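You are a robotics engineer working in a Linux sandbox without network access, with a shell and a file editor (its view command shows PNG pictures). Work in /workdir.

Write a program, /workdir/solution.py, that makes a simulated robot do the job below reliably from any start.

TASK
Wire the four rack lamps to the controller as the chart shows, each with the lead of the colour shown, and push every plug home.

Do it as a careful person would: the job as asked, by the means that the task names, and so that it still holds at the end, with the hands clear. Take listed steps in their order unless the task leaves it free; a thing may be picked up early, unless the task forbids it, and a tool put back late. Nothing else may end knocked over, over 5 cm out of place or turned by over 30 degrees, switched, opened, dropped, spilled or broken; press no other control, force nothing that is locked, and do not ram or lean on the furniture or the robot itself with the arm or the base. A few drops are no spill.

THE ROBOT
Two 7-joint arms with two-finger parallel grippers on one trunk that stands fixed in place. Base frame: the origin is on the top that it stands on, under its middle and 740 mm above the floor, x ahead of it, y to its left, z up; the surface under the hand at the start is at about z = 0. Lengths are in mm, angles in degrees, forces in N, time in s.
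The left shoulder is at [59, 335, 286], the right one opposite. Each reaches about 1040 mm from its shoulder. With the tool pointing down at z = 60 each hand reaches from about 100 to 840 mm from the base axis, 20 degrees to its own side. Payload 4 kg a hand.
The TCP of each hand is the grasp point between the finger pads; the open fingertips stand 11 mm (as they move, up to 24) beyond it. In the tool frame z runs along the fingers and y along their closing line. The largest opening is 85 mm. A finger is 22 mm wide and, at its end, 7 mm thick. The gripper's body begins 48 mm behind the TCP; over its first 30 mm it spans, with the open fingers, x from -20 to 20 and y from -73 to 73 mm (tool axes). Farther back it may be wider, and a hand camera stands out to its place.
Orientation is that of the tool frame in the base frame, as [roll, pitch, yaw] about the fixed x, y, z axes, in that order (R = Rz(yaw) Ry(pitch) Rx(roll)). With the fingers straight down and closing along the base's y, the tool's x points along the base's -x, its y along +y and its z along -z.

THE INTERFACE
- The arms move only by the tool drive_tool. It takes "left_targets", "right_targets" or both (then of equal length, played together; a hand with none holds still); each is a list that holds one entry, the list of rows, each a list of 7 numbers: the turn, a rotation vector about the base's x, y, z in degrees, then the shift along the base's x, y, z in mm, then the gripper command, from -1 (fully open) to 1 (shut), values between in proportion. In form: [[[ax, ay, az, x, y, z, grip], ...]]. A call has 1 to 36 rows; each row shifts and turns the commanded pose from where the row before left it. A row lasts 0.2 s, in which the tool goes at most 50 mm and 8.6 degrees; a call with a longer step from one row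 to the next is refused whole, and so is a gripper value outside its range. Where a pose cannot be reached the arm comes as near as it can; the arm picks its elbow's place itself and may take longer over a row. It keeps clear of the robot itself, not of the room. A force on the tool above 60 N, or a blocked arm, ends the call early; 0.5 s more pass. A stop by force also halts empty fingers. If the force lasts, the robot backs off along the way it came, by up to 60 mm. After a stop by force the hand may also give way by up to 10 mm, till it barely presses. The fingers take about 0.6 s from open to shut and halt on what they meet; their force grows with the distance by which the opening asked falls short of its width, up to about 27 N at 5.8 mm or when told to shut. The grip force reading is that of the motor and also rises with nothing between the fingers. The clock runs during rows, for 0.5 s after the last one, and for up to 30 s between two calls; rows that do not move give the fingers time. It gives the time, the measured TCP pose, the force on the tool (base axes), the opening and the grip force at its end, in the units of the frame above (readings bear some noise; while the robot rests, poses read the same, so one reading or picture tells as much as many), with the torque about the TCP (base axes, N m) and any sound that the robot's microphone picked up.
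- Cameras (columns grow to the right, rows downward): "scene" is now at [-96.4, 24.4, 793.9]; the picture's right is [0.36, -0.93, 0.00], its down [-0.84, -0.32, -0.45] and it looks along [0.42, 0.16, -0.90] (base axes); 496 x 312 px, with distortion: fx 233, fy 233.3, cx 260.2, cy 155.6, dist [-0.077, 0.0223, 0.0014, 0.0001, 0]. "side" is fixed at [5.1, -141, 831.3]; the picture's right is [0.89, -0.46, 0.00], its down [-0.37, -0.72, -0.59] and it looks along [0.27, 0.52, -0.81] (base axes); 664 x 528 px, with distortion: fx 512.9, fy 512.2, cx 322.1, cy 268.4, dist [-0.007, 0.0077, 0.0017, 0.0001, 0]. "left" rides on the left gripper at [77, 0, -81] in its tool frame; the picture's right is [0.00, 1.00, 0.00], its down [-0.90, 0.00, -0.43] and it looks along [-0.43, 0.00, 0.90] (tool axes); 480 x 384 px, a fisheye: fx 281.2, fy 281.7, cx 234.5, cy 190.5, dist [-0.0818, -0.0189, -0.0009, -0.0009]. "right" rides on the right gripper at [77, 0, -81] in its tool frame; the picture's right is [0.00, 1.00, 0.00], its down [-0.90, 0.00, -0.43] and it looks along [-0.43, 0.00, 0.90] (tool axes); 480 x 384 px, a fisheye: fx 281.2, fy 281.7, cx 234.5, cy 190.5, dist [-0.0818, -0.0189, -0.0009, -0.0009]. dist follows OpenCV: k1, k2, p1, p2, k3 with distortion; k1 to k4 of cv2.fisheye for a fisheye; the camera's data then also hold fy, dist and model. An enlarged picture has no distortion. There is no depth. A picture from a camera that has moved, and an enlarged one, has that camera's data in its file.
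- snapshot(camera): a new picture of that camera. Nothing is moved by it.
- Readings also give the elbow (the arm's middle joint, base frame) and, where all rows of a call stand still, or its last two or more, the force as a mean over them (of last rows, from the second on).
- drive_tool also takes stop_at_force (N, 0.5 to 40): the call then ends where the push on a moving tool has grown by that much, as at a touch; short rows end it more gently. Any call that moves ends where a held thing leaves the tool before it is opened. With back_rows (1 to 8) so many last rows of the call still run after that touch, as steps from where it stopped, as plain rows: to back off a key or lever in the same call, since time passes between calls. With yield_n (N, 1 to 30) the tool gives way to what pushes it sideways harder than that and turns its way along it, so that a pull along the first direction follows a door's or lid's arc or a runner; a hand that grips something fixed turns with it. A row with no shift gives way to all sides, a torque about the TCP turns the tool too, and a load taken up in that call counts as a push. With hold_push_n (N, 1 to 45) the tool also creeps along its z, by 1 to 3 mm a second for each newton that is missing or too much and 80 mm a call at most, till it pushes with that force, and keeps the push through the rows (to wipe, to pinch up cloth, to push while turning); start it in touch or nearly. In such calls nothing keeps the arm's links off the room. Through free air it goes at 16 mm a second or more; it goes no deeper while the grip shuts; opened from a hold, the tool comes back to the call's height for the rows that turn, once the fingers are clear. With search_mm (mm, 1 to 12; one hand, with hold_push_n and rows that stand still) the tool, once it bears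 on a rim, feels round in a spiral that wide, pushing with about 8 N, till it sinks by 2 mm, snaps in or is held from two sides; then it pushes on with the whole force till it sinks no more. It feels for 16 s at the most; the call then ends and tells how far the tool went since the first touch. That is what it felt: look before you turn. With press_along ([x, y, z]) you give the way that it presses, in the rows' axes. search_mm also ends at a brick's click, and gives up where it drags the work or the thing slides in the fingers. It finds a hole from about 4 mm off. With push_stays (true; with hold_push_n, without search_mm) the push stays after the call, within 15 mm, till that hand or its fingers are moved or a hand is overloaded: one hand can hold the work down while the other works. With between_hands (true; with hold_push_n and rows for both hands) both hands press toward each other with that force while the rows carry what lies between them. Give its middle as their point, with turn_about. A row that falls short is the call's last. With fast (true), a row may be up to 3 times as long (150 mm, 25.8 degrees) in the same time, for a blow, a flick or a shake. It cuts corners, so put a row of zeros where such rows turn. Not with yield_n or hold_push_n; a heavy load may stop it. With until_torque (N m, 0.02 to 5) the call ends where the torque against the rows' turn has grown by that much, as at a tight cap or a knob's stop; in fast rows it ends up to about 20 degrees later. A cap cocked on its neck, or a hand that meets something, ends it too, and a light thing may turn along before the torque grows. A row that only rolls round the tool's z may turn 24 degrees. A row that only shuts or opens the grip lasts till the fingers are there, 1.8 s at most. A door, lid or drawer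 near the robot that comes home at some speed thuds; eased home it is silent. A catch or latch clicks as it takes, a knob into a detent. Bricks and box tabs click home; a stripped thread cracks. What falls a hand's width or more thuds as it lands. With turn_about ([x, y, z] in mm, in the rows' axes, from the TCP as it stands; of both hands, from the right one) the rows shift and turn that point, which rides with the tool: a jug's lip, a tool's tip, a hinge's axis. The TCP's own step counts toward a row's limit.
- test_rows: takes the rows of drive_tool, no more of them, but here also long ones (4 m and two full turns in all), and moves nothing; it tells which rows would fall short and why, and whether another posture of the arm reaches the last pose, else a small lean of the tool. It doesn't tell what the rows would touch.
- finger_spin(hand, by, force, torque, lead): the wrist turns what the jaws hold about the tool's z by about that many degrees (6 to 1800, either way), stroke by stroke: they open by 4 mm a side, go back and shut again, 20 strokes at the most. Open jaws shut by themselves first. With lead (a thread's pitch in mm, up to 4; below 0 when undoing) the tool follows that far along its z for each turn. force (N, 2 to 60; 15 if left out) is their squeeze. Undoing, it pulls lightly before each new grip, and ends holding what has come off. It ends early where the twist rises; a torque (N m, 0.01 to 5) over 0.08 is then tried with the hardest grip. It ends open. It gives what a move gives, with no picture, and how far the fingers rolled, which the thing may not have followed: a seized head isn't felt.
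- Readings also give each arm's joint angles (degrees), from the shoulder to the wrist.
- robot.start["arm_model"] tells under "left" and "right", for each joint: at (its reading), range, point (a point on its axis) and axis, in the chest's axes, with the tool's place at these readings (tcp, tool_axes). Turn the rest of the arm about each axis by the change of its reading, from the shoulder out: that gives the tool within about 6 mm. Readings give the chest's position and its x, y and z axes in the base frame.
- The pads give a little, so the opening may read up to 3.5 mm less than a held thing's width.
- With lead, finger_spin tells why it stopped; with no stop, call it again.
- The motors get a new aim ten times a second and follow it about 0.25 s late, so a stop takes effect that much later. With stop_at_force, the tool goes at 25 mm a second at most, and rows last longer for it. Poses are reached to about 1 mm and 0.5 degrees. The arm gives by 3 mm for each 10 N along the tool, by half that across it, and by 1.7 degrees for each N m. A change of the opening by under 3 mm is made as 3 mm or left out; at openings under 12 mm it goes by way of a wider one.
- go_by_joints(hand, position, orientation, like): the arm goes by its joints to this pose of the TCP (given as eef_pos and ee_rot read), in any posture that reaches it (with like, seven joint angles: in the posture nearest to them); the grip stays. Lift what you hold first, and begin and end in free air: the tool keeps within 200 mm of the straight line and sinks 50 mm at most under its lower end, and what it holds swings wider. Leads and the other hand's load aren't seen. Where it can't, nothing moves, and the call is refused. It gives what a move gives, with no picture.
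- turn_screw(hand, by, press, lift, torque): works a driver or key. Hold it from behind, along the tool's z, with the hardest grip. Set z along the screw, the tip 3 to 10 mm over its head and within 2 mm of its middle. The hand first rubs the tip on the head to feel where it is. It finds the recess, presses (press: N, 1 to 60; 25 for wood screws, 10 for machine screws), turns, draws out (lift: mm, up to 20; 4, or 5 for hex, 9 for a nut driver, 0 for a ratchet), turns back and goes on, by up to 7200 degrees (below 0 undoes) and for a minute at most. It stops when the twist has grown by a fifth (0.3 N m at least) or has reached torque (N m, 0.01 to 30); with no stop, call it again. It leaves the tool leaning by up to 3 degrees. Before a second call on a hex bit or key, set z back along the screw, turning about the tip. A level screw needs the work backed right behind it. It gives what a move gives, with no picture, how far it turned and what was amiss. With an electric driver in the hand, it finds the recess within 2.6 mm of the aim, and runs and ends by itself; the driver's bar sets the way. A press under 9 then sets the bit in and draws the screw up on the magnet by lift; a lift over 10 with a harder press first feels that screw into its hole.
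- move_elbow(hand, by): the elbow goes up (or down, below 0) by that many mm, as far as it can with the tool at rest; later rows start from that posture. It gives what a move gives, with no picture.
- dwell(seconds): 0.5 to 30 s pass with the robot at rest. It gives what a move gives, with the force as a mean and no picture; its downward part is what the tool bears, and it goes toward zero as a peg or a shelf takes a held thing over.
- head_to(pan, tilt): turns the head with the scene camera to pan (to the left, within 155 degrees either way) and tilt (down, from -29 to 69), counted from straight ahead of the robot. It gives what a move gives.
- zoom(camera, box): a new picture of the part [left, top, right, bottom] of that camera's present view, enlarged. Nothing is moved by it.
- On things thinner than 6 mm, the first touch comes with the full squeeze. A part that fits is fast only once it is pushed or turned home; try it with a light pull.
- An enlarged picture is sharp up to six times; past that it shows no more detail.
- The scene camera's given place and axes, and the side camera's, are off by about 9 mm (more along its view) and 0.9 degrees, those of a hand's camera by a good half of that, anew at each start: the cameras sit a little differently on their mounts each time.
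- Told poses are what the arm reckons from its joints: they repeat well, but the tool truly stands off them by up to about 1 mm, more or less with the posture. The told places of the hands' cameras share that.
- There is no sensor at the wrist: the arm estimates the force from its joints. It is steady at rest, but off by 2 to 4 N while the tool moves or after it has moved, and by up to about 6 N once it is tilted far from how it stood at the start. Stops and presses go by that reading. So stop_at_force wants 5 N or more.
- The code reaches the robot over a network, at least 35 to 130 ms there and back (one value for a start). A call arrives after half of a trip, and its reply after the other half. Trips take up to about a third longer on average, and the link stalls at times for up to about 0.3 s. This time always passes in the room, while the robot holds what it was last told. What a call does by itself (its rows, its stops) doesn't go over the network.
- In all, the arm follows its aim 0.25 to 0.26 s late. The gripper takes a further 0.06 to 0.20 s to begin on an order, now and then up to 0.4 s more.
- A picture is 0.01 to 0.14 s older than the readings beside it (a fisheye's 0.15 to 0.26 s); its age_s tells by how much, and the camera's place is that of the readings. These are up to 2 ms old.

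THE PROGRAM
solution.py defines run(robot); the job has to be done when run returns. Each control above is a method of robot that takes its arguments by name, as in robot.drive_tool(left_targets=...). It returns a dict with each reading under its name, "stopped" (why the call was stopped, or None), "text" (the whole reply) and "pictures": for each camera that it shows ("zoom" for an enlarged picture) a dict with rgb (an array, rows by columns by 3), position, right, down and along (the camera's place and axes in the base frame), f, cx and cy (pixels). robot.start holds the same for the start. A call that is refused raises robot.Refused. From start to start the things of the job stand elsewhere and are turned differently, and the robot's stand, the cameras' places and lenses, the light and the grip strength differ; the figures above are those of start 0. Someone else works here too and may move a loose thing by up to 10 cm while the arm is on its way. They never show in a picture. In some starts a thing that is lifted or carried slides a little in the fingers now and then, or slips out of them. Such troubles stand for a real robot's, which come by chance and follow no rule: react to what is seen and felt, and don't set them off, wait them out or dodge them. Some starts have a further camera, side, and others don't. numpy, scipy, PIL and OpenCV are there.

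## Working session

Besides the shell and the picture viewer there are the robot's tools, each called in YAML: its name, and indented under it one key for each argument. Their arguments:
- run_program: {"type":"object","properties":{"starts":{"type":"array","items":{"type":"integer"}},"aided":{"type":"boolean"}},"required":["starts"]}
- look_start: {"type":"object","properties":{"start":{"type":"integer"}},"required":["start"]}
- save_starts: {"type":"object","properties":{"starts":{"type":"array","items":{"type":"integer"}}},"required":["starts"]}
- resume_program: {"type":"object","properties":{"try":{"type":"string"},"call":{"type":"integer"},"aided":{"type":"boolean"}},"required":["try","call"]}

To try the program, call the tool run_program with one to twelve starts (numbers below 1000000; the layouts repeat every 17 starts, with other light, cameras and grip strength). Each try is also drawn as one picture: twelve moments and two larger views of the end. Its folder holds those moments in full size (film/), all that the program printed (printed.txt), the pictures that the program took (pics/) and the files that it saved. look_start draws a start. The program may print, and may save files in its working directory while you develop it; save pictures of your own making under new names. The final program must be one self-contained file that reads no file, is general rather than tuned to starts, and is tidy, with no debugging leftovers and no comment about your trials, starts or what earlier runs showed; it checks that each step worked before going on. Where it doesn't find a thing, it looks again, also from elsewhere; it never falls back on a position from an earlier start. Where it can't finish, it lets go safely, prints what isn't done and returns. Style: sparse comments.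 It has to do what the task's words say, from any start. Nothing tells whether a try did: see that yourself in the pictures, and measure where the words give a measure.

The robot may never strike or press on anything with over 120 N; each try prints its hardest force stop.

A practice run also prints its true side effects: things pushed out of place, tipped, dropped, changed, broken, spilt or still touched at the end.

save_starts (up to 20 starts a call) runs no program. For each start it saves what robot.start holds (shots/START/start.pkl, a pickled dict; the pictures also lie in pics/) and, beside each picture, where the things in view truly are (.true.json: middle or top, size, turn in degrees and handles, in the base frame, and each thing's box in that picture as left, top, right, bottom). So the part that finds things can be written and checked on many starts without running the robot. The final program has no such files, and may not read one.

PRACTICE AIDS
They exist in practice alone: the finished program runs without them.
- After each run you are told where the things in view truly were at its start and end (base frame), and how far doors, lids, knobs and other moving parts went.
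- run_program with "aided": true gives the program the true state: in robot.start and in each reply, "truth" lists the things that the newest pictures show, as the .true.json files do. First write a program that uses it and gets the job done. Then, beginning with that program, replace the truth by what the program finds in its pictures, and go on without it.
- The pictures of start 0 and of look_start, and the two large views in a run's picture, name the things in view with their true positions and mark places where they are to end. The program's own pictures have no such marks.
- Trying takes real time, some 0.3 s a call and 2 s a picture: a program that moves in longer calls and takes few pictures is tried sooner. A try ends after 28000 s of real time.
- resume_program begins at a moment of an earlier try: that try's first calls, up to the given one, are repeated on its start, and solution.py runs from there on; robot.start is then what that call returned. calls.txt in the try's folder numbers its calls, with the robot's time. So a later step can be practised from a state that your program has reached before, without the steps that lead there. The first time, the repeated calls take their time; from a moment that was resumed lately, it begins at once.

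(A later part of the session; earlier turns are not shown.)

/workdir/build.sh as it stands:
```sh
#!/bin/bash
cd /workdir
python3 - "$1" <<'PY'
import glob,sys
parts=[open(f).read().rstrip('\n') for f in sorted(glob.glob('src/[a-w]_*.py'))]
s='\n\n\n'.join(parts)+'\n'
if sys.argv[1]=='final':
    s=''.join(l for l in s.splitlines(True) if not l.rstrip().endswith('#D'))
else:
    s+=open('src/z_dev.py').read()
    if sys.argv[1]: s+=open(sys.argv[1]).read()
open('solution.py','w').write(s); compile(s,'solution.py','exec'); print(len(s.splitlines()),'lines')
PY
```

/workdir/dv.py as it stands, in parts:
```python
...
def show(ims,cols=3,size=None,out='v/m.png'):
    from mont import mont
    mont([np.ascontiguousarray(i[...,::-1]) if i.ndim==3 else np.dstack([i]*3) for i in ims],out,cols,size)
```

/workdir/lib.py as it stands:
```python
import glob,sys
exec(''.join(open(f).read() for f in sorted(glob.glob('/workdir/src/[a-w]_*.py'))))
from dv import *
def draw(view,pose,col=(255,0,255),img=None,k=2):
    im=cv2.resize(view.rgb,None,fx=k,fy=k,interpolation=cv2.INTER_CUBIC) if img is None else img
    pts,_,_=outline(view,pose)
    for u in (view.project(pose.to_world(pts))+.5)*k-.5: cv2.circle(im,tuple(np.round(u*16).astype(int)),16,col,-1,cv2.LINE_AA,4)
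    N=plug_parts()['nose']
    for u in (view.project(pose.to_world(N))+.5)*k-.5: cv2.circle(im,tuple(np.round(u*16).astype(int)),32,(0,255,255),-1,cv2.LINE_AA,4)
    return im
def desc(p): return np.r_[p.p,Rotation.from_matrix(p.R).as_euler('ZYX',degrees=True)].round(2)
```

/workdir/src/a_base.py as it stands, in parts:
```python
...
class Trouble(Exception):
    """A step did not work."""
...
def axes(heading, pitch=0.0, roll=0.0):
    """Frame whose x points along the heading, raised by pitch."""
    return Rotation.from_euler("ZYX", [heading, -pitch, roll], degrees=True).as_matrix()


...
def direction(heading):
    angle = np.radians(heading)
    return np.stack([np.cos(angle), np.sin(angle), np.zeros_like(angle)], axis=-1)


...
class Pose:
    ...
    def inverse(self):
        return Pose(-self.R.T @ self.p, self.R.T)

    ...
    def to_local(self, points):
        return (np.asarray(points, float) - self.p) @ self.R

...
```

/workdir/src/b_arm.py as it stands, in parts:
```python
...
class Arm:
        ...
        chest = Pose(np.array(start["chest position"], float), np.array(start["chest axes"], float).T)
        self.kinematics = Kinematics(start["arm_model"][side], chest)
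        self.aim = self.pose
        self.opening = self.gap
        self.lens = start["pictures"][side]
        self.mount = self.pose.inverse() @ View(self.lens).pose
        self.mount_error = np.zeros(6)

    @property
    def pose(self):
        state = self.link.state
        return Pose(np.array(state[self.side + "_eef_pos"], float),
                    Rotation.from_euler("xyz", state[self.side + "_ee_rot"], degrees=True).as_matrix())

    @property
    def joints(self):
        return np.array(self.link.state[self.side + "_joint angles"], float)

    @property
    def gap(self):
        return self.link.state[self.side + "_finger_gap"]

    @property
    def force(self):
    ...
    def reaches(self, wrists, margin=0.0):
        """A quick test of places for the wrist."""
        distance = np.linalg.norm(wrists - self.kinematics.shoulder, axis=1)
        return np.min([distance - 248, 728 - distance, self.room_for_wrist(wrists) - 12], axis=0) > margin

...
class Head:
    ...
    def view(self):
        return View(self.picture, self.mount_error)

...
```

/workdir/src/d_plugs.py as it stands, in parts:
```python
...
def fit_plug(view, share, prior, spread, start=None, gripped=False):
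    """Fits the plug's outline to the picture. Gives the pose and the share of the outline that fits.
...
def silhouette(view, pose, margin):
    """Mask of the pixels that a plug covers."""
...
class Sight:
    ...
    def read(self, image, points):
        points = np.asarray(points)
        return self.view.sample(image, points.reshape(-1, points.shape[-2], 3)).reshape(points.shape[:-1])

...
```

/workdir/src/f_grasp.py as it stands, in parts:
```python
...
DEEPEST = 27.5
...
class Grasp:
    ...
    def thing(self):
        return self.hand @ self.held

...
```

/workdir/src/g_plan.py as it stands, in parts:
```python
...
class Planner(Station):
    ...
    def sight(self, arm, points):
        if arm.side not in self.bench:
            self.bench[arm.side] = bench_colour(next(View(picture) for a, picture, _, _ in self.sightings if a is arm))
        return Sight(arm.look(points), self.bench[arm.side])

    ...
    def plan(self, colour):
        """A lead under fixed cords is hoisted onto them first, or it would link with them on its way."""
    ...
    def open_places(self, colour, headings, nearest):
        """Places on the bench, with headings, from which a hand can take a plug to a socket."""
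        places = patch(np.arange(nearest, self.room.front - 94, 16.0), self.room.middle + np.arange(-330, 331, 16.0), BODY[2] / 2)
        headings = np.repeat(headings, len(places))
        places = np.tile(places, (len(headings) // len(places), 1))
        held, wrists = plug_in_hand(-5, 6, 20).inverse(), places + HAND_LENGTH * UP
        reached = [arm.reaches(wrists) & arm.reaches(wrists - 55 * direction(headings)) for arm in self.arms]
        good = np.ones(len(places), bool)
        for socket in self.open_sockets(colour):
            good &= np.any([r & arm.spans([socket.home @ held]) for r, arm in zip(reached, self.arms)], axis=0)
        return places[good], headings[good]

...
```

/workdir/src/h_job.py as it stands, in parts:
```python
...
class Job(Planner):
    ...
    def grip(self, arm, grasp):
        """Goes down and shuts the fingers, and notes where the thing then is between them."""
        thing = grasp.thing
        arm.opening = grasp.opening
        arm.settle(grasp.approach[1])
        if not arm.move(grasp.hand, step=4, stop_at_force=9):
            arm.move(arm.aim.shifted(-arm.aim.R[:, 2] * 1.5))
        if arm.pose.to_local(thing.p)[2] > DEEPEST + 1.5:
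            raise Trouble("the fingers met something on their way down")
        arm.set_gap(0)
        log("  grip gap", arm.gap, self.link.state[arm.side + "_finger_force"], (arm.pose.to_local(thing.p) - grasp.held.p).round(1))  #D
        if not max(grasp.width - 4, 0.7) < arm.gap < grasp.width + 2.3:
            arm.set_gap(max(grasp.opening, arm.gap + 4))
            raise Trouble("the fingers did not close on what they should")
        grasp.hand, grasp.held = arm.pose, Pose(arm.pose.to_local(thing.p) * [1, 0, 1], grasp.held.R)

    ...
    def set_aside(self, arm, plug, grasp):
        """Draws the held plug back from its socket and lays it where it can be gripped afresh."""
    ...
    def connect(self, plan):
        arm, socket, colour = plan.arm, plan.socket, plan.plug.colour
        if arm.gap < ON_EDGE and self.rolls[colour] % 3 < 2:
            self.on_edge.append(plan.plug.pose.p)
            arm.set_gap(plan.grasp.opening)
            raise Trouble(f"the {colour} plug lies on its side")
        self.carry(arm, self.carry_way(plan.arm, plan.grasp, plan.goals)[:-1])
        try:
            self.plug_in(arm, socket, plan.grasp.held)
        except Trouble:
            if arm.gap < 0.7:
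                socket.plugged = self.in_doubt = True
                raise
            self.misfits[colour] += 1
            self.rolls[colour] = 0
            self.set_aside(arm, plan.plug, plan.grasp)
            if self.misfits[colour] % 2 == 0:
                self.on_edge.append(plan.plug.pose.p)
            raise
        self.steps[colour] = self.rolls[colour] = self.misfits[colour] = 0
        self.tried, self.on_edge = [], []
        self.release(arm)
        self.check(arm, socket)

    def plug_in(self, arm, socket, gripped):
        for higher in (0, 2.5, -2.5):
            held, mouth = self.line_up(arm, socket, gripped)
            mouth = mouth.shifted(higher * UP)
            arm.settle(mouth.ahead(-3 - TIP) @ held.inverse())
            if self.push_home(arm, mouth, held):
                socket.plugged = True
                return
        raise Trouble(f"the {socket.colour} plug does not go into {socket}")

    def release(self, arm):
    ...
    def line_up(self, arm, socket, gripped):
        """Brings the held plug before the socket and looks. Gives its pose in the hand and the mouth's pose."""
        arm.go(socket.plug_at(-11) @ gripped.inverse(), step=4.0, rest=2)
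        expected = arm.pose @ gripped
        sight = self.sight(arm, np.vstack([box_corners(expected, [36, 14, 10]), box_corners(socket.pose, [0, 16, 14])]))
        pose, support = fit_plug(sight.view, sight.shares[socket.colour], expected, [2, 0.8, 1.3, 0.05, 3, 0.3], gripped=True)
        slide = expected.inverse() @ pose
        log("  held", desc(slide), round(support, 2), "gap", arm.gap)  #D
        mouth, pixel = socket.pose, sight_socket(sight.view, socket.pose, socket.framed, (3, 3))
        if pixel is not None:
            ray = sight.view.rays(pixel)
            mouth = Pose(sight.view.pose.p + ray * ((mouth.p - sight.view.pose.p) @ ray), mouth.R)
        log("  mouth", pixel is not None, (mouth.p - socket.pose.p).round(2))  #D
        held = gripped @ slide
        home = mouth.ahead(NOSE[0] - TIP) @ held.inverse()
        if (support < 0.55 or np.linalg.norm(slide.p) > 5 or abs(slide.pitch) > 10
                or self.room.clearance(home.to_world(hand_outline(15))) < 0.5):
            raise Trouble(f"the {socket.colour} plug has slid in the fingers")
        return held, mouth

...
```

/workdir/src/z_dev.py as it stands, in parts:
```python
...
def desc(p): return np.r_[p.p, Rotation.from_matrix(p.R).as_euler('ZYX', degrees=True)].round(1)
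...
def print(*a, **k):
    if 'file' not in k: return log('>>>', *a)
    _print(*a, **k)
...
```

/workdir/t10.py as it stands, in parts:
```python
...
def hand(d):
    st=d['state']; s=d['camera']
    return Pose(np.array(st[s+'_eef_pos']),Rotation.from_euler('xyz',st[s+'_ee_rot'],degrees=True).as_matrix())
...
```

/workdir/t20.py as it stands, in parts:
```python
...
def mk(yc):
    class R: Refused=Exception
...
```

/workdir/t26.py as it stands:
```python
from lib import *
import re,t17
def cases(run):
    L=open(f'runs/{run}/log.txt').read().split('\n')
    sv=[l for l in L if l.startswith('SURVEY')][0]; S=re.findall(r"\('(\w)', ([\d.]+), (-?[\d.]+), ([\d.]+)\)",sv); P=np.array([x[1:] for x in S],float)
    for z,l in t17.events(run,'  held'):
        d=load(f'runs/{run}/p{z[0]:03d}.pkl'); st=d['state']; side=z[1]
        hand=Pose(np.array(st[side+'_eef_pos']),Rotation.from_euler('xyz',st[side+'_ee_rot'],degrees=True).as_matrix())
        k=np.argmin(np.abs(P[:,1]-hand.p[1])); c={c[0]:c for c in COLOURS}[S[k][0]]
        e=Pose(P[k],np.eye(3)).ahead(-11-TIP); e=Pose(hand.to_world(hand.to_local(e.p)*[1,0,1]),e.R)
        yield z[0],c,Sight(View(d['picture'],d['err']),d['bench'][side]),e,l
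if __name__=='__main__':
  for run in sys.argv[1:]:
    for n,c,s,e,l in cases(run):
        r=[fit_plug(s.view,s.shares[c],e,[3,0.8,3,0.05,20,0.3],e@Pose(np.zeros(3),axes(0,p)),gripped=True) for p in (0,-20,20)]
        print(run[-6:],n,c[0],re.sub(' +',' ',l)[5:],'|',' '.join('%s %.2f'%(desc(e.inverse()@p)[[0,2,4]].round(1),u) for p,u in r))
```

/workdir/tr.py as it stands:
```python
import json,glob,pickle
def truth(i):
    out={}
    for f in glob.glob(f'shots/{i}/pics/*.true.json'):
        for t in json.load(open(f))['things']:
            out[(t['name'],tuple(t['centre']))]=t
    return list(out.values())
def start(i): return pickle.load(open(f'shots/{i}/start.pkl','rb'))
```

```bash
cd /workdir && cat > t27.py <<'E'
from t26 import *
def lit(s,c,e,k=0.6):
    value=cv2.blur(s.view.rgb.max(axis=2).astype(np.float32),(2,2)) if 0 else s.view.rgb.max(axis=2).astype(np.float32)
    sh=s.shares[c]; m=silhouette(s.view,e,0)&(sh>0.6)
    return sh*np.minimum(value/(k*np.median(value[m])),1)
if __name__=='__main__':
  ims=[]
  for run in sys.argv[1:]:
    for n,c,s,e,l in cases(run):
        sh=lit(s,c,e).astype(np.float32)
        r=[fit_plug(s.view,sh,e,[3,0.8,3,0.05,20,0.3],e@Pose(np.zeros(3),axes(0,p)),gripped=True) for p in (0,-20,20)]
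        print(run[-6:],n,c[0],re.sub(' +',' ',l)[5:],'|',' '.join('%s %.2f'%(desc(e.inverse()@p)[[0,2,4]].round(1),u) for p,u in r))
        if run.endswith('8') and n in (146,276,290,324):
            ims+=[cv2.resize(np.dstack([s.shares[c]*255]*3).astype(np.uint8),(480,480)),np.dstack([sh*255]*3).astype(np.uint8),cv2.resize(draw(s.view,max(r,key=lambda t:t[1])[0]),(480,480))]
  show(ims,6,1800)
E
python3 t27.py 014_start8 014_start0 014_start4 014_start12
```

```text
start8 69 b  [-0.3 0.2 0. 0.1 -2.5 -0. ] 0.93 gap 14.8 | [-0.4 -2.6 -7.7] 0.98 [-0.4 -2.7 -7.8] 0.98 [-0.4 -2.6 -7.7] 0.98
start8 97 b  [ 0.1 0.2 -0.2 0.1 -2.2 -0. ] 0.9 gap 14.8 | [ 0.6 -0.8 -3.6] 0.91 [ 0.4 -0.5 -2.2] 0.90 [ 0.6 -0.8 -3.6] 0.92
start8 146 r  [ 0.6 0.5 0.1 -0. 0. 0. ] 0.38 gap 15.6 | [ 3.3  1.8 11.9] 0.70 [ 3.3  1.6 12. ] 0.69 [ 3.   2.1 11.9] 0.70
start8 168 r  [-0.2 0.1 -0.3 -0. -2.6 0. ] 0.96 gap 14.8 | [ 2.3 -0.  -4.1] 1.00 [ 2.2  0.  -3.8] 0.99 [ 2.3 -0.  -4. ] 0.99
start8 197 r  [ 2.3 0. 0.3 -0.2 0. 0. ] 0.97 gap 15.2 | [ 3.6 -0.7 -0.3] 0.92 [ 3.3 -0.5  0. ] 0.93 [ 3.5 -0.6 -0.2] 0.92
start8 247 y  [ 0.4 0.1 -0.2 -0.1 -0.6 -0. ] 0.77 gap 15.2 | [-0.1 -2.2 -1.2] 0.74 [ 0.   0.4 14.3] 0.63 [-0.2 -2.1 -1.1] 0.75
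start8 276 y  [-2.4 -0.2 -0.4 0.1 -2.4 -0. ] 0.74 gap 15.2 | [-0.5 -2.3 -2.5] 0.55 [ 0.8  0.  14.7] 0.68 [-1.  -2.9 -9.6] 0.75
start8 290 y  [-3. 0.2 -1.5 -0. -1. 0. ] 0.75 gap 15.2 | [ -1.   -4.7 -11.5] 0.81 [ 0.4 -1.1 16.2] 0.67 [ -1.   -4.7 -12. ] 0.80
start8 303 y  [-2.7 -0.1 -0.9 0.2 -1. -0. ] 0.45 gap 14.8 | [ -0.6  -4.7 -13.6] 0.82 [-0.5 -1.1 11.6] 0.68 [ -0.6  -4.8 -14.5] 0.81
start8 324 y  [ 0.3 -0. -0.3 -0.1 -1.4 -0. ] 0.79 gap 15.2 | [ 1.3 -1.  -2. ] 0.87 [ 1.2 -0.8 -1.6] 0.89 [ 1.4 -1.  -2.1] 0.86
start8 372 g  [-0.4 -0.1 -0.6 -0.1 0.3 0. ] 0.98 gap 14.8 | [ 2.2 -1.2 -0.2] 0.95 [ 2.2 -1.1 -0.1] 0.95 [ 2.2 -1.1 -0.1] 0.95
start8 401 g  [ 0. 0.2 -0.2 0.1 0.1 -0. ] 0.97 gap 14.8 | [ 0.8 -0.3 -0.4] 0.89 [ 0.9 -0.4 -0.6] 0.88 [ 0.8 -0.4 -0.6] 0.88
start0 80 r  [ 0.4 -0.2 -0.7 0.1 0.8 -0. ] 0.96 gap 15.2 | [ 2.2 -1.4  0.3] 0.94 [ 2.3 -1.5  0.1] 0.95 [ 2.3 -1.5  0.1] 0.94
start0 125 r  [ 1.2 -0.1 -0.4 -0.1 0.5 0. ] 0.96 gap 15.6 | [ 0.9 -1.2 -0.1] 0.98 [ 0.9 -1.2  0.3] 0.95 [ 0.9 -1.2 -0.1] 0.98
start0 157 b  [ 0.4 0.1 -0.4 0.2 0.3 -0. ] 0.95 gap 15.2 | [ 3.3 -0.9 -0.6] 0.96 [ 3.3 -0.9 -0.6] 0.97 [ 3.3 -0.9 -0.6] 0.96
start0 186 b  [-0.1 -0.4 -0.4 0.2 -0.1 -0. ] 0.96 gap 14.7 | [ 0.5 -0.8 -0.4] 0.96 [ 0.6 -0.8 -0.6] 0.96 [ 0.6 -0.8 -0.5] 0.95
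start0 237 y  [-0.2 1.1 0. 0. 0.5 0. ] 0.69 gap 16.1 | [ 0.2 -1.4 -2.2] 0.77 [ 0.9  0.2 12.8] 0.44 [ 0.3 -1.5 -2.5] 0.77
start0 271 y  [ 1.6 0. -0.1 -0. -0.4 -0. ] 0.81 gap 15.2 | [ 0.9 -0.7 -2.2] 0.84 [ 0.8 -0.7 -2.2] 0.87 [ 0.9 -0.7 -2.2] 0.84
start0 323 g  [ 0.8 0.9 -0.1 -0.1 -0. 0. ] 0.97 gap 15.2 | [ 0.2 -1.3 -0.6] 0.95 [ 0.2 -1.4 -0.7] 0.96 [ 0.2 -1.3 -0.6] 0.95
start0 352 g  [0.7 0.1 0.2 0.4 1.3 0. ] 0.83 gap 16.1 | [-0.6  1.4  4.2] 0.68 [ 1.3 -0.2  3.1] 0.64 [-0.2  1.   3.6] 0.71
start4 68 r  [-0.6 0.7 -0.5 0.2 -0.4 -0. ] 0.93 gap 15.2 | [ 1.8 -0.7 -0.6] 0.98 [ 1.8 -0.7 -0.5] 0.98 [ 1.8 -0.7 -0.6] 0.98
start4 96 r  [ 0.8 0.1 -0. -0.1 -0.9 0. ] 0.96 gap 15.2 | [ 1.8 -0.4 -0.9] 0.89 [ 1.7 -0.4 -0.8] 0.88 [ 1.8 -0.4 -0.9] 0.89
start4 128 b  [-0.9 0.9 -0.5 0. -0.1 0. ] 0.94 gap 15.2 | [-2.6 -1.1 -1.2] 0.98 [-2.8 -1.  -0.7] 0.94 [-2.6 -1.2 -1.2] 0.98
start4 177 b  [ 0.3 0.2 -0.2 -0.1 -0.4 -0. ] 0.97 gap 14.8 | [ 1.1 -0.6 -1.3] 0.89 [ 1.1 -0.6 -1.3] 0.89 [ 1.1 -0.6 -1.3] 0.89
start4 226 y  [-0.4 0.2 -0.5 0. -0.8 -0. ] 0.83 gap 15.2 | [ 0.6 -0.3 -0.1] 0.77 [ 0.9 -0.6 -0.6] 0.77 [ 1.3 -1.1 -2.2] 0.75
start4 253 y  [-0. -0. -0.4 0. 0.2 -0. ] 0.82 gap 15.2 | [ 1.  -1.9 -1.9] 0.73 [ 1.1 -2.  -2. ] 0.71 [ 1.2 -2.  -2. ] 0.76
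start4 305 g  [-0.7 0.3 -0.6 -0.1 -2.8 0. ] 0.95 gap 14.8 | [ 1.1 -2.6 -6.3] 0.94 [ 1.1 -2.5 -6. ] 0.96 [ 1.2 -2.6 -6.3] 0.95
start4 403 g  [ 0.5 0.4 -0.3 0.2 1.8 -0. ] 0.88 gap 15.6 | [ 0.5 -0.6  1.6] 0.89 [ 0.8 -0.8  1.6] 0.89 [ 0.5 -0.6  1.6] 0.88
tart12 66 r  [ 1. -0.3 -0.3 0. 0.1 -0. ] 0.92 gap 14.8 | [ 2.1 -0.6  0.9] 0.94 [ 2.2 -0.7  0.6] 0.94 [ 2.1 -0.6  0.9] 0.94
tart12 95 r  [ 0.8 0.5 -0.1 -0.1 -0.4 0. ] 0.97 gap 15.2 | [ 0.9 -0.4 -1.3] 0.94 [ 0.9 -0.4 -1.3] 0.95 [ 0.9 -0.4 -1.3] 0.95
tart12 125 b  [ 1.7 -0.3 0.5 0.1 -0.3 0. ] 0.96 gap 15.2 | [ 3.8 -0.2 -1.2] 1.00 [ 3.8 -0.2 -1.3] 0.98 [ 3.8 -0.2 -1.2] 0.99
tart12 157 b  [-0.1 0.2 -0.5 -0. 0.1 -0. ] 0.85 gap 15.2 | [ 0.9 -1.1 -0.1] 0.85 [ 1.  -1.1 -0. ] 0.78 [ 0.9 -1.1 -0.1] 0.84
tart12 206 y  [ 0.3 0.5 -0.5 0.2 -0.3 -0. ] 0.77 gap 15.2 | [2.  0.  2.4] 0.81 [ 2.1 -0.   2.3] 0.80 [2.  0.  2.3] 0.80
tart12 238 y  [ 0.2 -0.3 -0.3 0. -0.9 -0. ] 0.85 gap 14.8 | [ 0.9 -1.1 -1.5] 0.83 [ 0.8 -1.  -1.4] 0.83 [ 0.9 -1.  -1.5] 0.82
tart12 287 g  [ 0.6 0.5 -0.3 -0.3 0.8 0. ] 0.97 gap 15.5 | [ 2.8  0.7 -0.2] 0.84 [2.7 0.8 0.4] 0.83 [ 3.   0.5 -0.5] 0.83
tart12 335 g  [ 2.2 -0.5 1.7 0.3 -0.7 -0. ] 0.97 gap 15.2 | [ 1.4  1.7 -0.7] 0.93 [ 1.5  1.7 -0.7] 0.92 [ 1.2  1.8 -0.3] 0.94
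```

View /workdir/v/m.png

```text
read_image /workdir/v/m.png failed: ret.returncode=1, ret.stderr=b'convert: the picture is 10800x3600 pixels; each side may be at most 4096\n'
```

```bash
cd /workdir && python3 -c "
import cv2; im=cv2.imread('v/m.png'); cv2.imwrite('v/m.png',cv2.resize(im,(1800,600),interpolation=cv2.INTER_AREA))"; cat dv.py
```

```text
import pickle,glob,cv2,numpy as np
np.set_printoptions(precision=2,suppress=True,linewidth=200)
def load(f):
    d=pickle.load(open(f,'rb')); d['picture']['rgb']=np.ascontiguousarray(cv2.imdecode(d['picture']['rgb'],1)[...,::-1]); d['file']=f; return d
def loadrun(r): return [load(f) for f in sorted(glob.glob(f'runs/{r}/p[0-9]*.pkl'))]
def show(ims,cols=3,size=None,out='v/m.png'):
    from mont import mont
    mont([np.ascontiguousarray(i[...,::-1]) if i.ndim==3 else np.dstack([i]*3) for i in ims],out,cols,size)
```

View /workdir/v/m.png

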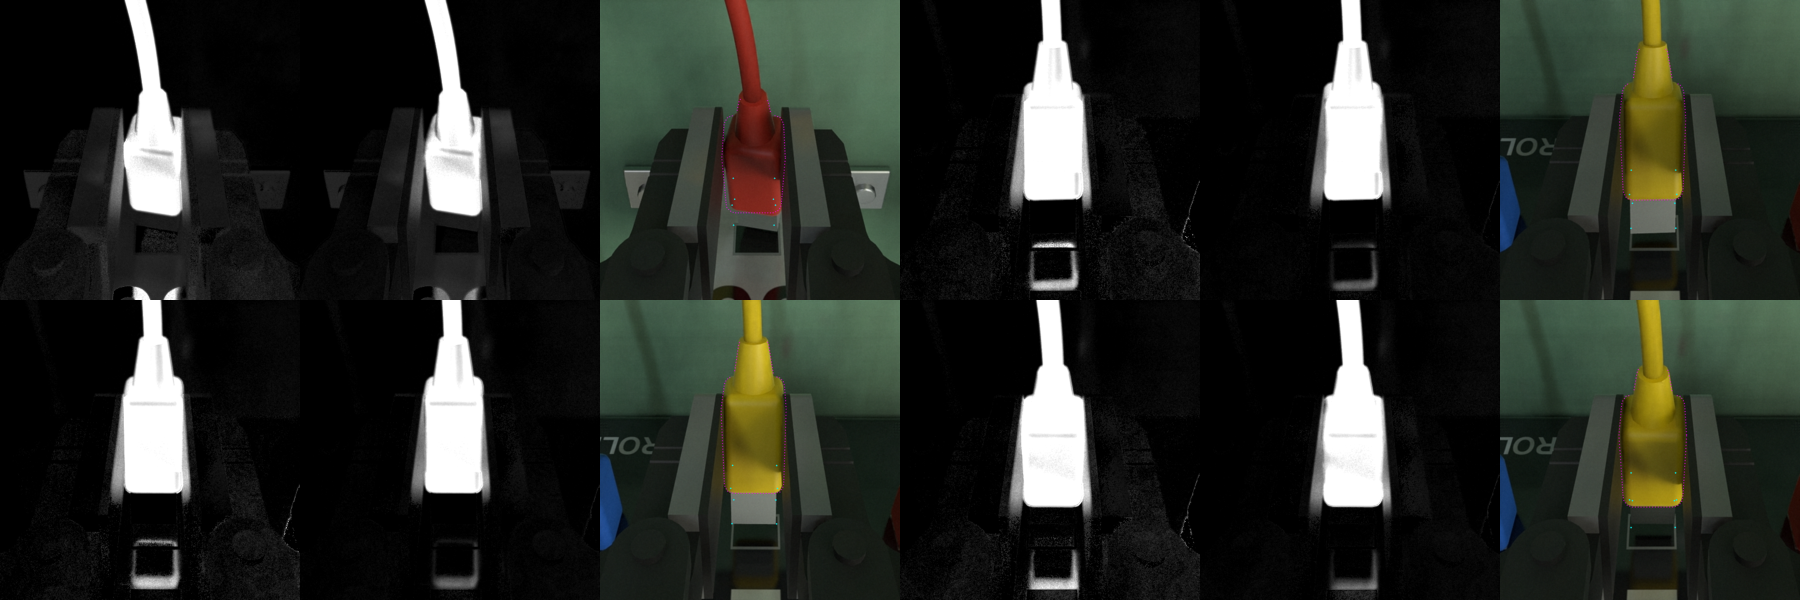

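```bash
cd /workdir && cat > ed.py <<'E'
def rep(name,*pairs):
    p='/workdir/src/'+name+'.py'; s=open(p).read()
    for a,b in zip(pairs[::2],pairs[1::2]):
        assert s.count(a)==1,(name,s.count(a),a); s=s.replace(a,b)
    open(p,'w').write(s)
E
python3 - <<'E'
from ed import rep
rep('f_grasp','''    @property
    def approach(self):''','''    @property
    def depth(self):
        """How far beyond the TCP the held thing's axis passes between the fingers."""
        axis = self.held.R[:, 0]
        return self.held.p[2] - self.held.p[0] * axis[2] / axis[0]

    @property
    def approach(self):''')
rep('h_job','''        if arm.pose.to_local(thing.p)[2] > DEEPEST + 1.5:
''','''        if grasp.depth + arm.pose.to_local(grasp.hand.p)[2] > DEEPEST + 1.5:
''',
'''        pose, support = fit_plug(sight.view, sight.shares[socket.colour], expected, [2, 0.8, 1.3, 0.05, 3, 0.3], gripped=True)
''','''        tries = [fit_plug(sight.view, sight.shares[socket.colour], expected, [2.5, 0.8, 2, 0.05, 6, 0.3],
                          expected @ Pose(np.array([0, 0, -sunk]), axes(0, 3 * sunk)), gripped=True) for sunk in (0, 4)]
        pose, support = tries[tries[1][1] > tries[0][1] + 0.03]
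''',
'''np.linalg.norm(slide.p) > 5 or abs(slide.pitch) > 10''','''np.linalg.norm(slide.p) > 6 or abs(slide.pitch) > 16''',
'''        try:
            self.plug_in(arm, socket, plan.grasp.held)
        except Trouble:
            if arm.gap < 0.7:
                socket.plugged = self.in_doubt = True
                raise
            self.misfits[colour] += 1
            self.rolls[colour] = 0
            self.set_aside(arm, plan.plug, plan.grasp)
            if self.misfits[colour] % 2 == 0:
                self.on_edge.append(plan.plug.pose.p)
            raise
''','''        try:
            self.plug_in(arm, socket, plan.grasp.held)
        except Trouble:
            if arm.gap < 0.7:
                socket.plugged = self.in_doubt = True
            else:
                self.set_aside(arm, plan.plug, plan.grasp)
            if self.misfits[colour] >= 2:
                self.misfits[colour] = self.rolls[colour] = 0
                self.on_edge.append(plan.plug.pose.p)
            raise
''',
'''                socket.plugged = True
                return
        raise Trouble(f"the {socket.colour} plug does not go''','''                socket.plugged = True
                return
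        self.misfits[socket.colour] += 1
        raise Trouble(f"the {socket.colour} plug does not go''')
rep('g_plan','''arm.reaches(wrists) & arm.reaches(wrists - 55 * direction(headings)) for arm''','''arm.reaches(wrists, 30) & arm.reaches(wrists - 55 * direction(headings), 10) for arm''')
E
cat > t28.py <<'E'
from t26 import *
for run in sys.argv[1:]:
    for n,c,s,e,l in cases(run):
        r=[fit_plug(s.view,s.shares[c],e,[2.5,0.8,2,0.05,6,0.3],e@Pose(np.array([0,0,-k]),axes(0,3*k)),gripped=True) for k in (0,4)]
        print(run[-6:],n,c[0],re.sub(' +',' ',l)[5:],'|',' '.join('%s %.2f'%(desc(e.inverse()@p)[[0,2,4]].round(1),u) for p,u in r))
E
python3 t28.py 014_start8 014_start0; python3 - <<'E'
from t20 import *
for yc in (5,55,105,305):
    J=mk(yc)
    for so in J.sockets:
        J.open_sockets=lambda c:[so]
        p,h=J.open_places(so.colour,np.array([0.]),150); print(yc,str(so)[:6],len(p),p.min(0)[:2],p.max(0)[:2],end=' | ')
    print()
E
```

```text
start8 69 b  [-0.3 0.2 0. 0.1 -2.5 -0. ] 0.93 gap 14.8 | [-1.4 -1.7 -5.4] 0.93 [-1.4 -1.6 -5.3] 0.93
start8 97 b  [ 0.1 0.2 -0.2 0.1 -2.2 -0. ] 0.9 gap 14.8 | [ 0.3 -0.6 -3.1] 0.90 [ 0.3 -0.5 -3.1] 0.90
start8 146 r  [ 0.6 0.5 0.1 -0. 0. 0. ] 0.38 gap 15.6 | [ 1.6  0.9 -1.2] 0.54 [ 0.7  0.3 -0.6] 0.40
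start8 168 r  [-0.2 0.1 -0.3 -0. -2.6 0. ] 0.96 gap 14.8 | [ 2.2  0.  -4.2] 0.97 [ 2.2  0.  -4.2] 0.97
start8 197 r  [ 2.3 0. 0.3 -0.2 0. 0. ] 0.97 gap 15.2 | [ 3.1 -0.3 -0. ] 0.97 [ 3.1 -0.3 -0. ] 0.97
start8 247 y  [ 0.4 0.1 -0.2 -0.1 -0.6 -0. ] 0.77 gap 15.2 | [-0.6 -1.7 -0.6] 0.76 [-0.6 -1.7 -0.5] 0.77
start8 276 y  [-2.4 -0.2 -0.4 0.1 -2.4 -0. ] 0.74 gap 15.2 | [-2.5 -1.4 -4.7] 0.73 [-2.5 -1.4 -4.8] 0.75
start8 290 y  [-3. 0.2 -1.5 -0. -1. 0. ] 0.75 gap 15.2 | [-2.3 -2.2  1.3] 0.66 [-2.5 -3.2 -6.6] 0.79
start8 303 y  [-2.7 -0.1 -0.9 0.2 -1. -0. ] 0.45 gap 14.8 | [-3.  -2.2 -4.1] 0.79 [-2.6 -2.7 -6.5] 0.80
start8 324 y  [ 0.3 -0. -0.3 -0.1 -1.4 -0. ] 0.79 gap 15.2 | [ 0.9 -0.6 -1.7] 0.80 [ 0.8 -0.5 -1.6] 0.81
start8 372 g  [-0.4 -0.1 -0.6 -0.1 0.3 0. ] 0.98 gap 14.8 | [ 1.6 -0.5  0.7] 0.99 [ 1.6 -0.5  0.7] 0.99
start8 401 g  [ 0. 0.2 -0.2 0.1 0.1 -0. ] 0.97 gap 14.8 | [ 0.4 -0.   0.1] 0.97 [ 0.4 -0.   0. ] 0.97
start0 80 r  [ 0.4 -0.2 -0.7 0.1 0.8 -0. ] 0.96 gap 15.2 | [ 1.4 -0.7  1.2] 0.95 [ 1.4 -0.7  1.2] 0.94
start0 125 r  [ 1.2 -0.1 -0.4 -0.1 0.5 0. ] 0.96 gap 15.6 | [ 0.7 -1.   0.1] 0.96 [ 0.8 -1.1  0.1] 0.96
start0 157 b  [ 0.4 0.1 -0.4 0.2 0.3 -0. ] 0.95 gap 15.2 | [ 2.5 -0.2  0.3] 0.95 [ 2.5 -0.2  0.3] 0.95
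start0 186 b  [-0.1 -0.4 -0.4 0.2 -0.1 -0. ] 0.96 gap 14.7 | [ 0.3 -0.6 -0.4] 0.96 [ 0.3 -0.6 -0.4] 0.96
start0 237 y  [-0.2 1.1 0. 0. 0.5 0. ] 0.69 gap 16.1 | [-0.8 -0.4  0.2] 0.73 [-0.8 -0.3  0.2] 0.73
start0 271 y  [ 1.6 0. -0.1 -0. -0.4 -0. ] 0.81 gap 15.2 | [ 0.6 -0.4 -2. ] 0.83 [ 0.6 -0.4 -2. ] 0.83
start0 323 g  [ 0.8 0.9 -0.1 -0.1 -0. 0. ] 0.97 gap 15.2 | [-0.1 -1.1 -0.4] 0.97 [-0.1 -1.1 -0.4] 0.97
start0 352 g  [0.7 0.1 0.2 0.4 1.3 0. ] 0.83 gap 16.1 | [0.4 0.3 2.1] 0.84 [0.3 0.4 2.2] 0.83
5 lamp 1 228 [ 150. -245.] [326. 187.] | 5 lamp 2 264 [ 150. -245.] [326. 235.] | 5 port 1 264 [ 150. -245.] [326. 235.] | 5 port 2 264 [ 150. -245.] [326. 235.] | 5 port 3 264 [ 150. -245.] [326. 235.] | 5 port 4 264 [ 150. -245.] [326. 235.] | 5 lamp 3 264 [ 150. -245.] [326. 235.] | 5 lamp 4 220 [ 150. -181.] [326. 235.] | 
55 lamp 1 230 [ 150. -243.] [326. 189.] | 55 lamp 2 266 [ 150. -243.] [326. 237.] | 55 port 1 266 [ 150. -243.] [326. 237.] | 55 port 2 266 [ 150. -243.] [326. 237.] | 55 port 3 266 [ 150. -243.] [326. 237.] | 55 port 4 266 [ 150. -243.] [326. 237.] | 55 lamp 3 266 [ 150. -243.] [326. 237.] | 55 lamp 4 266 [ 150. -243.] [326. 237.] | 
105 lamp 1 227 [ 150. -225.] [326. 191.] | 105 lamp 2 227 [ 150. -225.] [326. 191.] | 105 port 1 265 [ 150. -225.] [326. 239.] | 105 port 2 265 [ 150. -225.] [326. 239.] | 105 port 3 265 [ 150. -225.] [326. 239.] | 105 port 4 265 [ 150. -225.] [326. 239.] | 105 lamp 3 265 [ 150. -225.] [326. 239.] | 105 lamp 4 265 [ 150. -225.] [326. 239.] | 
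305 lamp 1 186 [150. -25.] [326. 631.] | 305 lamp 2 186 [150. -25.] [326. 631.] | 305 port 1 186 [150. -25.] [326. 631.] | 305 port 2 186 [150. -25.] [326. 631.] | 305 port 3 223 [150. -25.] [326. 631.] | 305 port 4 223 [150. -25.] [326. 631.] | 305 lamp 3 223 [150. -25.] [326. 631.] | 305 lamp 4 223 [150. -25.] [326. 631.] | 
```

```bash
cd /workdir && ./build.sh && cp -r src old/src_015
```

```text
2004 lines
```

run_program:
  starts: [1,2,3,5,6,7,9,10]
  aided: true

```text
start 1: the program ran to its end; ended at 734 s after 368 calls; force stops 0; side effects: none; picture: runs/015_start1/film.png
truly, at the start (base frame, mm): red lead middle [199.0, -299.0, 3.0]; red plug middle [244.0, -142.0, 7.0], turned -24.0 degrees; red plug middle [283.0, -159.0, 7.0], turned -24.0 degrees; yellow lead middle [320.0, 180.0, 7.0]; yellow plug middle [210.0, 61.0, 7.0], turned 146.0 degrees; yellow plug middle [245.0, 38.0, 7.0], turned 146.0 degrees; blue lead middle [392.0, -258.0, 3.0]; blue plug middle [346.0, -110.0, 7.0], turned 26.0 degrees; blue plug middle [384.0, -92.0, 7.0], turned 26.0 degrees; green lead middle [267.0, 284.0, 3.0]; green plug middle [293.0, 122.0, 7.0], turned -163.0 degrees; green plug middle [334.0, 134.0, 7.0], turned -163.0 degrees; wiring chart middle [619.0, -67.0, 133.0], turned -85.0 degrees; thumb nut middle [453.0, -424.0, 8.0], turned 0.0 degrees; steel roller middle [311.0, -465.0, 26.0], turned -90.0 degrees; thumb nut middle [443.0, -481.0, 8.0], turned 0.0 degrees
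truly, at the end (base frame, mm): red lead middle [250.0, 145.0, 17.0]; red plug middle [407.0, 210.0, 45.0], turned -90.0 degrees; red plug middle [407.0, 77.0, 45.0], turned -90.0 degrees; yellow lead middle [275.0, -88.0, 20.0]; yellow plug middle [407.0, -200.0, 45.0], turned -91.0 degrees; yellow plug middle [407.0, 29.0, 45.0], turned -90.0 degrees; blue lead middle [275.0, 164.0, 22.0]; blue plug middle [407.0, 335.0, 45.0], turned -90.0 degrees; blue plug middle [407.0, -19.0, 45.0], turned -91.0 degrees; green lead middle [279.0, -196.0, 21.0]; green plug middle [408.0, -67.0, 45.0], turned -90.0 degrees; green plug middle [407.0, -325.0, 45.0], turned -90.0 degrees; thumb nut middle [453.0, -424.0, 8.0], turned 0.0 degrees; thumb nut middle [443.0, -481.0, 8.0], turned 0.0 degrees; steel roller middle [311.0, -465.0, 26.0], turned -90.0 degrees; thumb nut middle [453.0, -538.0, 8.0], turned 0.0 degrees

start 2: the program ran to its end; ended at 661 s after 354 calls; force stops 0; side effects: none; picture: runs/015_start2/film.png
truly, at the start (base frame, mm): red lead middle [272.0, -235.0, 3.0]; red plug middle [202.0, -87.0, 7.0], turned 18.0 degrees; red plug middle [242.0, -74.0, 7.0], turned 18.0 degrees; yellow lead middle [313.0, 265.0, 3.0]; yellow plug middle [218.0, 131.0, 7.0], turned 152.0 degrees; yellow plug middle [255.0, 111.0, 7.0], turned 152.0 degrees; blue lead middle [368.0, -190.0, 3.0]; blue plug middle [316.0, -37.0, 7.0], turned 15.0 degrees; blue plug middle [356.0, -26.0, 7.0], turned 15.0 degrees; green lead middle [448.0, 252.0, 11.0]; green plug middle [325.0, 149.0, 7.0], turned 144.0 degrees; green plug middle [359.0, 124.0, 7.0], turned 144.0 degrees; wiring chart middle [609.0, 75.0, 133.0], turned -83.0 degrees
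truly, at the end (base frame, mm): red lead middle [280.0, 78.0, 19.0]; red plug middle [407.0, 210.0, 45.0], turned -90.0 degrees; red plug middle [407.0, 77.0, 45.0], turned -89.0 degrees; yellow lead middle [261.0, -99.0, 18.0]; yellow plug middle [407.0, -201.0, 45.0], turned -88.0 degrees; yellow plug middle [407.0, 29.0, 45.0], turned -90.0 degrees; blue lead middle [277.0, 141.0, 18.0]; blue plug middle [407.0, 335.0, 45.0], turned -90.0 degrees; blue plug middle [407.0, -19.0, 45.0], turned -91.0 degrees; green lead middle [324.0, -128.0, 40.0]; green plug middle [407.0, -324.0, 45.0], turned -92.0 degrees; green plug middle [408.0, -67.0, 45.0], turned -90.0 degrees; thumb nut middle [453.0, -424.0, 8.0], turned 0.0 degrees; thumb nut middle [443.0, -481.0, 8.0], turned 0.0 degrees; steel roller middle [311.0, -465.0, 26.0], turned -90.0 degrees; thumb nut middle [453.0, -538.0, 8.0], turned 0.0 degrees

start 3: the program ran to its end; ended at 1082 s after 523 calls; force stops 0; side effects: none; picture: runs/015_start3/film.png
truly, at the start (base frame, mm): red lead middle [314.0, -222.0, 3.0]; red plug middle [213.0, -92.0, 7.0], turned 30.0 degrees; red plug middle [250.0, -71.0, 7.0], turned 30.0 degrees; yellow lead middle [231.0, 254.0, 4.0]; yellow plug middle [182.0, 100.0, 7.0], turned 168.0 degrees; yellow plug middle [222.0, 88.0, 7.0], turned 173.0 degrees; blue lead middle [225.0, -103.0, 5.0]; blue plug middle [289.0, 45.0, 7.0], turned -30.0 degrees; blue plug middle [325.0, 24.0, 7.0], turned -30.0 degrees; green lead middle [303.0, 290.0, 4.0]; green plug middle [335.0, 129.0, 7.0], turned -169.0 degrees; green plug middle [375.0, 143.0, 7.0], turned -162.0 degrees; wiring chart middle [620.0, 117.0, 133.0], turned -89.0 degrees
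truly, at the end (base frame, mm): red lead middle [258.0, 203.0, 19.0]; red plug middle [407.0, 127.0, 45.0], turned -90.0 degrees; red plug middle [407.0, 260.0, 45.0], turned -90.0 degrees; yellow lead middle [284.0, -33.0, 35.0]; yellow plug middle [407.0, -150.0, 45.0], turned -90.0 degrees; yellow plug middle [407.0, 79.0, 45.0], turned -90.0 degrees; blue lead middle [305.0, 212.0, 27.0]; blue plug middle [407.0, 385.0, 45.0], turned -90.0 degrees; blue plug middle [405.0, 32.0, 44.0], turned -94.0 degrees; green lead middle [259.0, -155.0, 24.0]; green plug middle [408.0, -275.0, 45.0], turned -90.0 degrees; green plug middle [407.0, -17.0, 45.0], turned -90.0 degrees; thumb nut middle [443.0, -431.0, 8.0], turned 0.0 degrees; thumb nut middle [453.0, -488.0, 8.0], turned 0.0 degrees; thumb nut middle [453.0, -374.0, 8.0], turned 0.0 degrees; steel roller middle [311.0, -415.0, 26.0], turned -90.0 degrees

start 5: the program ran to its end; ended at 1033 s after 486 calls; force stops 0; side effects: none; picture: runs/015_start5/film.png
truly, at the start (base frame, mm): red lead middle [134.0, -76.0, 3.0]; red plug middle [189.0, 79.0, 7.0], turned -27.0 degrees; red plug middle [227.0, 59.0, 7.0], turned -27.0 degrees; yellow lead middle [234.0, 313.0, 3.0]; yellow plug middle [217.0, 158.0, 7.0], turned -164.0 degrees; yellow plug middle [259.0, 146.0, 7.0], turned 176.0 degrees; blue lead middle [368.0, -208.0, 3.0]; blue plug middle [366.0, -48.0, 7.0], turned 3.0 degrees; blue plug middle [408.0, -46.0, 7.0], turned 3.0 degrees; green lead middle [256.0, 392.0, 5.0]; green plug middle [312.0, 237.0, 7.0], turned -148.0 degrees; green plug middle [349.0, 257.0, 7.0], turned -154.0 degrees; wiring chart middle [632.0, 118.0, 133.0], turned -93.0 degrees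; thumb nut middle [453.0, -324.0, 8.0], turned 0.0 degrees; steel roller middle [311.0, -365.0, 26.0], turned -90.0 degrees
truly, at the end (base frame, mm): red lead middle [250.0, 243.0, 17.0]; red plug middle [407.0, 310.0, 45.0], turned -90.0 degrees; red plug middle [407.0, 177.0, 45.0], turned -91.0 degrees; yellow lead middle [258.0, 10.0, 20.0]; yellow plug middle [407.0, -100.0, 45.0], turned -90.0 degrees; yellow plug middle [407.0, 129.0, 45.0], turned -89.0 degrees; blue lead middle [337.0, 262.0, 40.0]; blue plug middle [407.0, 81.0, 45.0], turned -91.0 degrees; blue plug middle [408.0, 435.0, 45.0], turned -90.0 degrees; green lead middle [289.0, -83.0, 24.0]; green plug middle [408.0, -225.0, 45.0], turned 90.0 degrees; green plug middle [408.0, 33.0, 45.0], turned 90.0 degrees; thumb nut middle [453.0, -438.0, 8.0], turned 0.0 degrees; thumb nut middle [443.0, -381.0, 8.0], turned 0.0 degrees; thumb nut middle [443.0, -495.0, 8.0], turned 0.0 degrees; red roller middle [311.0, -425.0, 26.0], turned -90.0 degrees

start 6: the program ran to its end; ended at 916 s after 302 calls; force stops 0; side effects: none; picture: runs/015_start6/film.png
truly, at the start (base frame, mm): red lead middle [243.0, -137.0, 3.0]; red plug middle [226.0, 25.0, 7.0], turned 0.0 degrees; red plug middle [268.0, 25.0, 7.0], turned -4.0 degrees; yellow lead middle [169.0, 373.0, 3.0]; yellow plug middle [227.0, 220.0, 7.0], turned -152.0 degrees; yellow plug middle [264.0, 239.0, 7.0], turned -152.0 degrees; blue lead middle [306.0, -170.0, 4.0]; blue plug middle [344.0, -10.0, 7.0], turned -16.0 degrees; blue plug middle [378.0, -24.0, 7.0], turned -24.0 degrees; green lead middle [395.0, 432.0, 3.0]; green plug middle [365.0, 278.0, 7.0], turned 162.0 degrees; green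 plug middle [405.0, 265.0, 7.0], turned 162.0 degrees; wiring chart middle [630.0, 183.0, 133.0], turned -89.0 degrees
truly, at the end (base frame, mm): red lead middle [223.0, 220.0, 12.0]; red plug middle [408.0, 310.0, 45.0], turned -90.0 degrees; red plug middle [287.0, 11.0, 7.0], turned -148.0 degrees; yellow lead middle [170.0, 373.0, 3.0]; yellow plug middle [230.0, 220.0, 7.0], turned -151.0 degrees; yellow plug middle [264.0, 239.0, 7.0], turned -152.0 degrees; blue lead middle [231.0, 253.0, 14.0]; blue plug middle [407.0, 435.0, 45.0], turned -90.0 degrees; blue plug middle [248.0, -6.0, 7.0], turned -156.0 degrees; green lead middle [395.0, 432.0, 3.0]; green plug middle [365.0, 278.0, 7.0], turned 162.0 degrees; green plug middle [405.0, 265.0, 7.0], turned 162.0 degrees; thumb nut middle [453.0, -438.0, 8.0], turned 0.0 degrees; thumb nut middle [443.0, -381.0, 8.0], turned 0.0 degrees; thumb nut middle [443.0, -495.0, 8.0], turned 0.0 degrees; red roller middle [311.0, -425.0, 26.0], turned -90.0 degrees

start 7: the program ran to its end; ended at 1446 s after 708 calls; force stops 0; side effects: none; picture: runs/015_start7/film.png
truly, at the start (base frame, mm): red lead middle [215.0, -288.0, 3.0]; red plug middle [215.0, -123.0, 7.0], turned -8.0 degrees; red plug middle [257.0, -129.0, 7.0], turned -8.0 degrees; yellow lead middle [228.0, 294.0, 4.0]; yellow plug middle [205.0, 128.0, 7.0], turned -179.0 degrees; yellow plug middle [250.0, 134.0, 7.0], turned 176.0 degrees; blue lead middle [358.0, -219.0, 3.0]; blue plug middle [348.0, -56.0, 7.0], turned -4.0 degrees; blue plug middle [390.0, -59.0, 7.0], turned -4.0 degrees; green lead middle [298.0, 217.0, 3.0]; green plug middle [330.0, 57.0, 7.0], turned -166.0 degrees; green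 plug middle [371.0, 69.0, 7.0], turned -159.0 degrees; thumb nut middle [453.0, -424.0, 8.0], turned 0.0 degrees; wiring chart middle [634.0, 91.0, 133.0], turned -88.0 degrees; thumb nut middle [443.0, -481.0, 8.0], turned 0.0 degrees; steel roller middle [311.0, -465.0, 26.0], turned -90.0 degrees
truly, at the end (base frame, mm): red lead middle [250.0, 148.0, 17.0]; red plug middle [407.0, 210.0, 45.0], turned -90.0 degrees; red plug middle [407.0, 77.0, 45.0], turned -91.0 degrees; yellow lead middle [266.0, -113.0, 38.0]; yellow plug middle [407.0, -200.0, 45.0], turned -91.0 degrees; yellow plug middle [407.0, 29.0, 45.0], turned -89.0 degrees; blue lead middle [275.0, 157.0, 22.0]; blue plug middle [407.0, 335.0, 45.0], turned -89.0 degrees; blue plug middle [407.0, -19.0, 45.0], turned -91.0 degrees; green lead middle [278.0, -166.0, 36.0]; green plug middle [407.0, -67.0, 45.0], turned 90.0 degrees; green plug middle [407.0, -325.0, 45.0], turned 90.0 degrees; thumb nut middle [453.0, -424.0, 8.0], turned 0.0 degrees; thumb nut middle [443.0, -481.0, 8.0], turned 0.0 degrees; steel roller middle [311.0, -465.0, 26.0], turned -90.0 degrees; thumb nut middle [453.0, -538.0, 8.0], turned 0.0 degrees

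start 9: the program ran to its end; ended at 1020 s after 493 calls; force stops 0; side effects: none; picture: runs/015_start9/film.png
truly, at the start (base frame, mm): red lead middle [235.0, -202.0, 4.0]; red plug middle [227.0, -38.0, 7.0], turned -4.0 degrees; red plug middle [265.0, -41.0, 7.0], turned -8.0 degrees; yellow lead middle [301.0, 235.0, 3.0]; yellow plug middle [227.0, 99.0, 7.0], turned 142.0 degrees; yellow plug middle [260.0, 73.0, 7.0], turned 142.0 degrees; blue lead middle [271.0, -183.0, 5.0]; blue plug middle [321.0, -30.0, 7.0], turned -20.0 degrees; blue plug middle [359.0, -42.0, 7.0], turned -23.0 degrees; green lead middle [395.0, 213.0, 3.0]; green plug middle [351.0, 68.0, 7.0], turned 149.0 degrees; green plug middle [388.0, 46.0, 7.0], turned 149.0 degrees; wiring chart middle [630.0, -82.0, 133.0], turned -89.0 degrees; thumb nut middle [453.0, -424.0, 8.0], turned 0.0 degrees; steel roller middle [311.0, -465.0, 26.0], turned -90.0 degrees; thumb nut middle [443.0, -481.0, 8.0], turned 0.0 degrees
truly, at the end (base frame, mm): red lead middle [250.0, 146.0, 18.0]; red plug middle [407.0, 210.0, 45.0], turned -90.0 degrees; red plug middle [407.0, 77.0, 45.0], turned -90.0 degrees; yellow lead middle [344.0, -60.0, 22.0]; yellow plug middle [408.0, -200.0, 45.0], turned -90.0 degrees; yellow plug middle [408.0, 29.0, 45.0], turned -90.0 degrees; blue lead middle [275.0, 146.0, 21.0]; blue plug middle [407.0, 335.0, 45.0], turned -89.0 degrees; blue plug middle [407.0, -19.0, 45.0], turned -90.0 degrees; green lead middle [278.0, -189.0, 20.0]; green plug middle [407.0, -67.0, 45.0], turned -90.0 degrees; green plug middle [408.0, -325.0, 45.0], turned -90.0 degrees; thumb nut middle [453.0, -424.0, 8.0], turned 0.0 degrees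; thumb nut middle [443.0, -481.0, 8.0], turned 0.0 degrees; steel roller middle [311.0, -465.0, 26.0], turned -90.0 degrees; thumb nut middle [453.0, -538.0, 8.0], turned 0.0 degrees

start 10: the program ran to its end; ended at 984 s after 492 calls; force stops 0; side effects: none; picture: runs/015_start10/film.png
truly, at the start (base frame, mm): red lead middle [232.0, -245.0, 3.0]; red plug middle [213.0, -82.0, 7.0], turned -1.0 degrees; red plug middle [255.0, -83.0, 7.0], turned -1.0 degrees; yellow lead middle [215.0, 191.0, 3.0]; yellow plug middle [185.0, 30.0, 7.0], turned 177.0 degrees; yellow plug middle [227.0, 27.0, 7.0], turned 177.0 degrees; blue lead middle [379.0, -165.0, 3.0]; blue plug middle [340.0, -6.0, 7.0], turned 6.0 degrees; blue plug middle [382.0, -1.0, 7.0], turned 6.0 degrees; green lead middle [285.0, 337.0, 3.0]; green plug middle [317.0, 175.0, 7.0], turned -161.0 degrees; green plug middle [356.0, 189.0, 7.0], turned -161.0 degrees; wiring chart middle [620.0, 122.0, 133.0], turned -95.0 degrees; thumb nut middle [453.0, -374.0, 8.0], turned 0.0 degrees; thumb nut middle [443.0, -431.0, 8.0], turned 0.0 degrees
truly, at the end (base frame, mm): red lead middle [250.0, 193.0, 16.0]; red plug middle [407.0, 260.0, 45.0], turned -89.0 degrees; red plug middle [407.0, 127.0, 45.0], turned -90.0 degrees; yellow lead middle [257.0, -43.0, 18.0]; yellow plug middle [407.0, -150.0, 45.0], turned -90.0 degrees; yellow plug middle [407.0, 79.0, 45.0], turned -90.0 degrees; blue lead middle [275.0, 206.0, 21.0]; blue plug middle [407.0, 385.0, 45.0], turned -90.0 degrees; blue plug middle [407.0, 31.0, 45.0], turned -91.0 degrees; green lead middle [282.0, -140.0, 23.0]; green plug middle [407.0, -17.0, 45.0], turned -90.0 degrees;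 green plug middle [407.0, -275.0, 45.0], turned -91.0 degrees; thumb nut middle [443.0, -431.0, 8.0], turned 0.0 degrees; thumb nut middle [453.0, -374.0, 8.0], turned 0.0 degrees; thumb nut middle [453.0, -488.0, 8.0], turned 0.0 degrees; steel roller middle [311.0, -415.0, 26.0], turned -90.0 degrees
```

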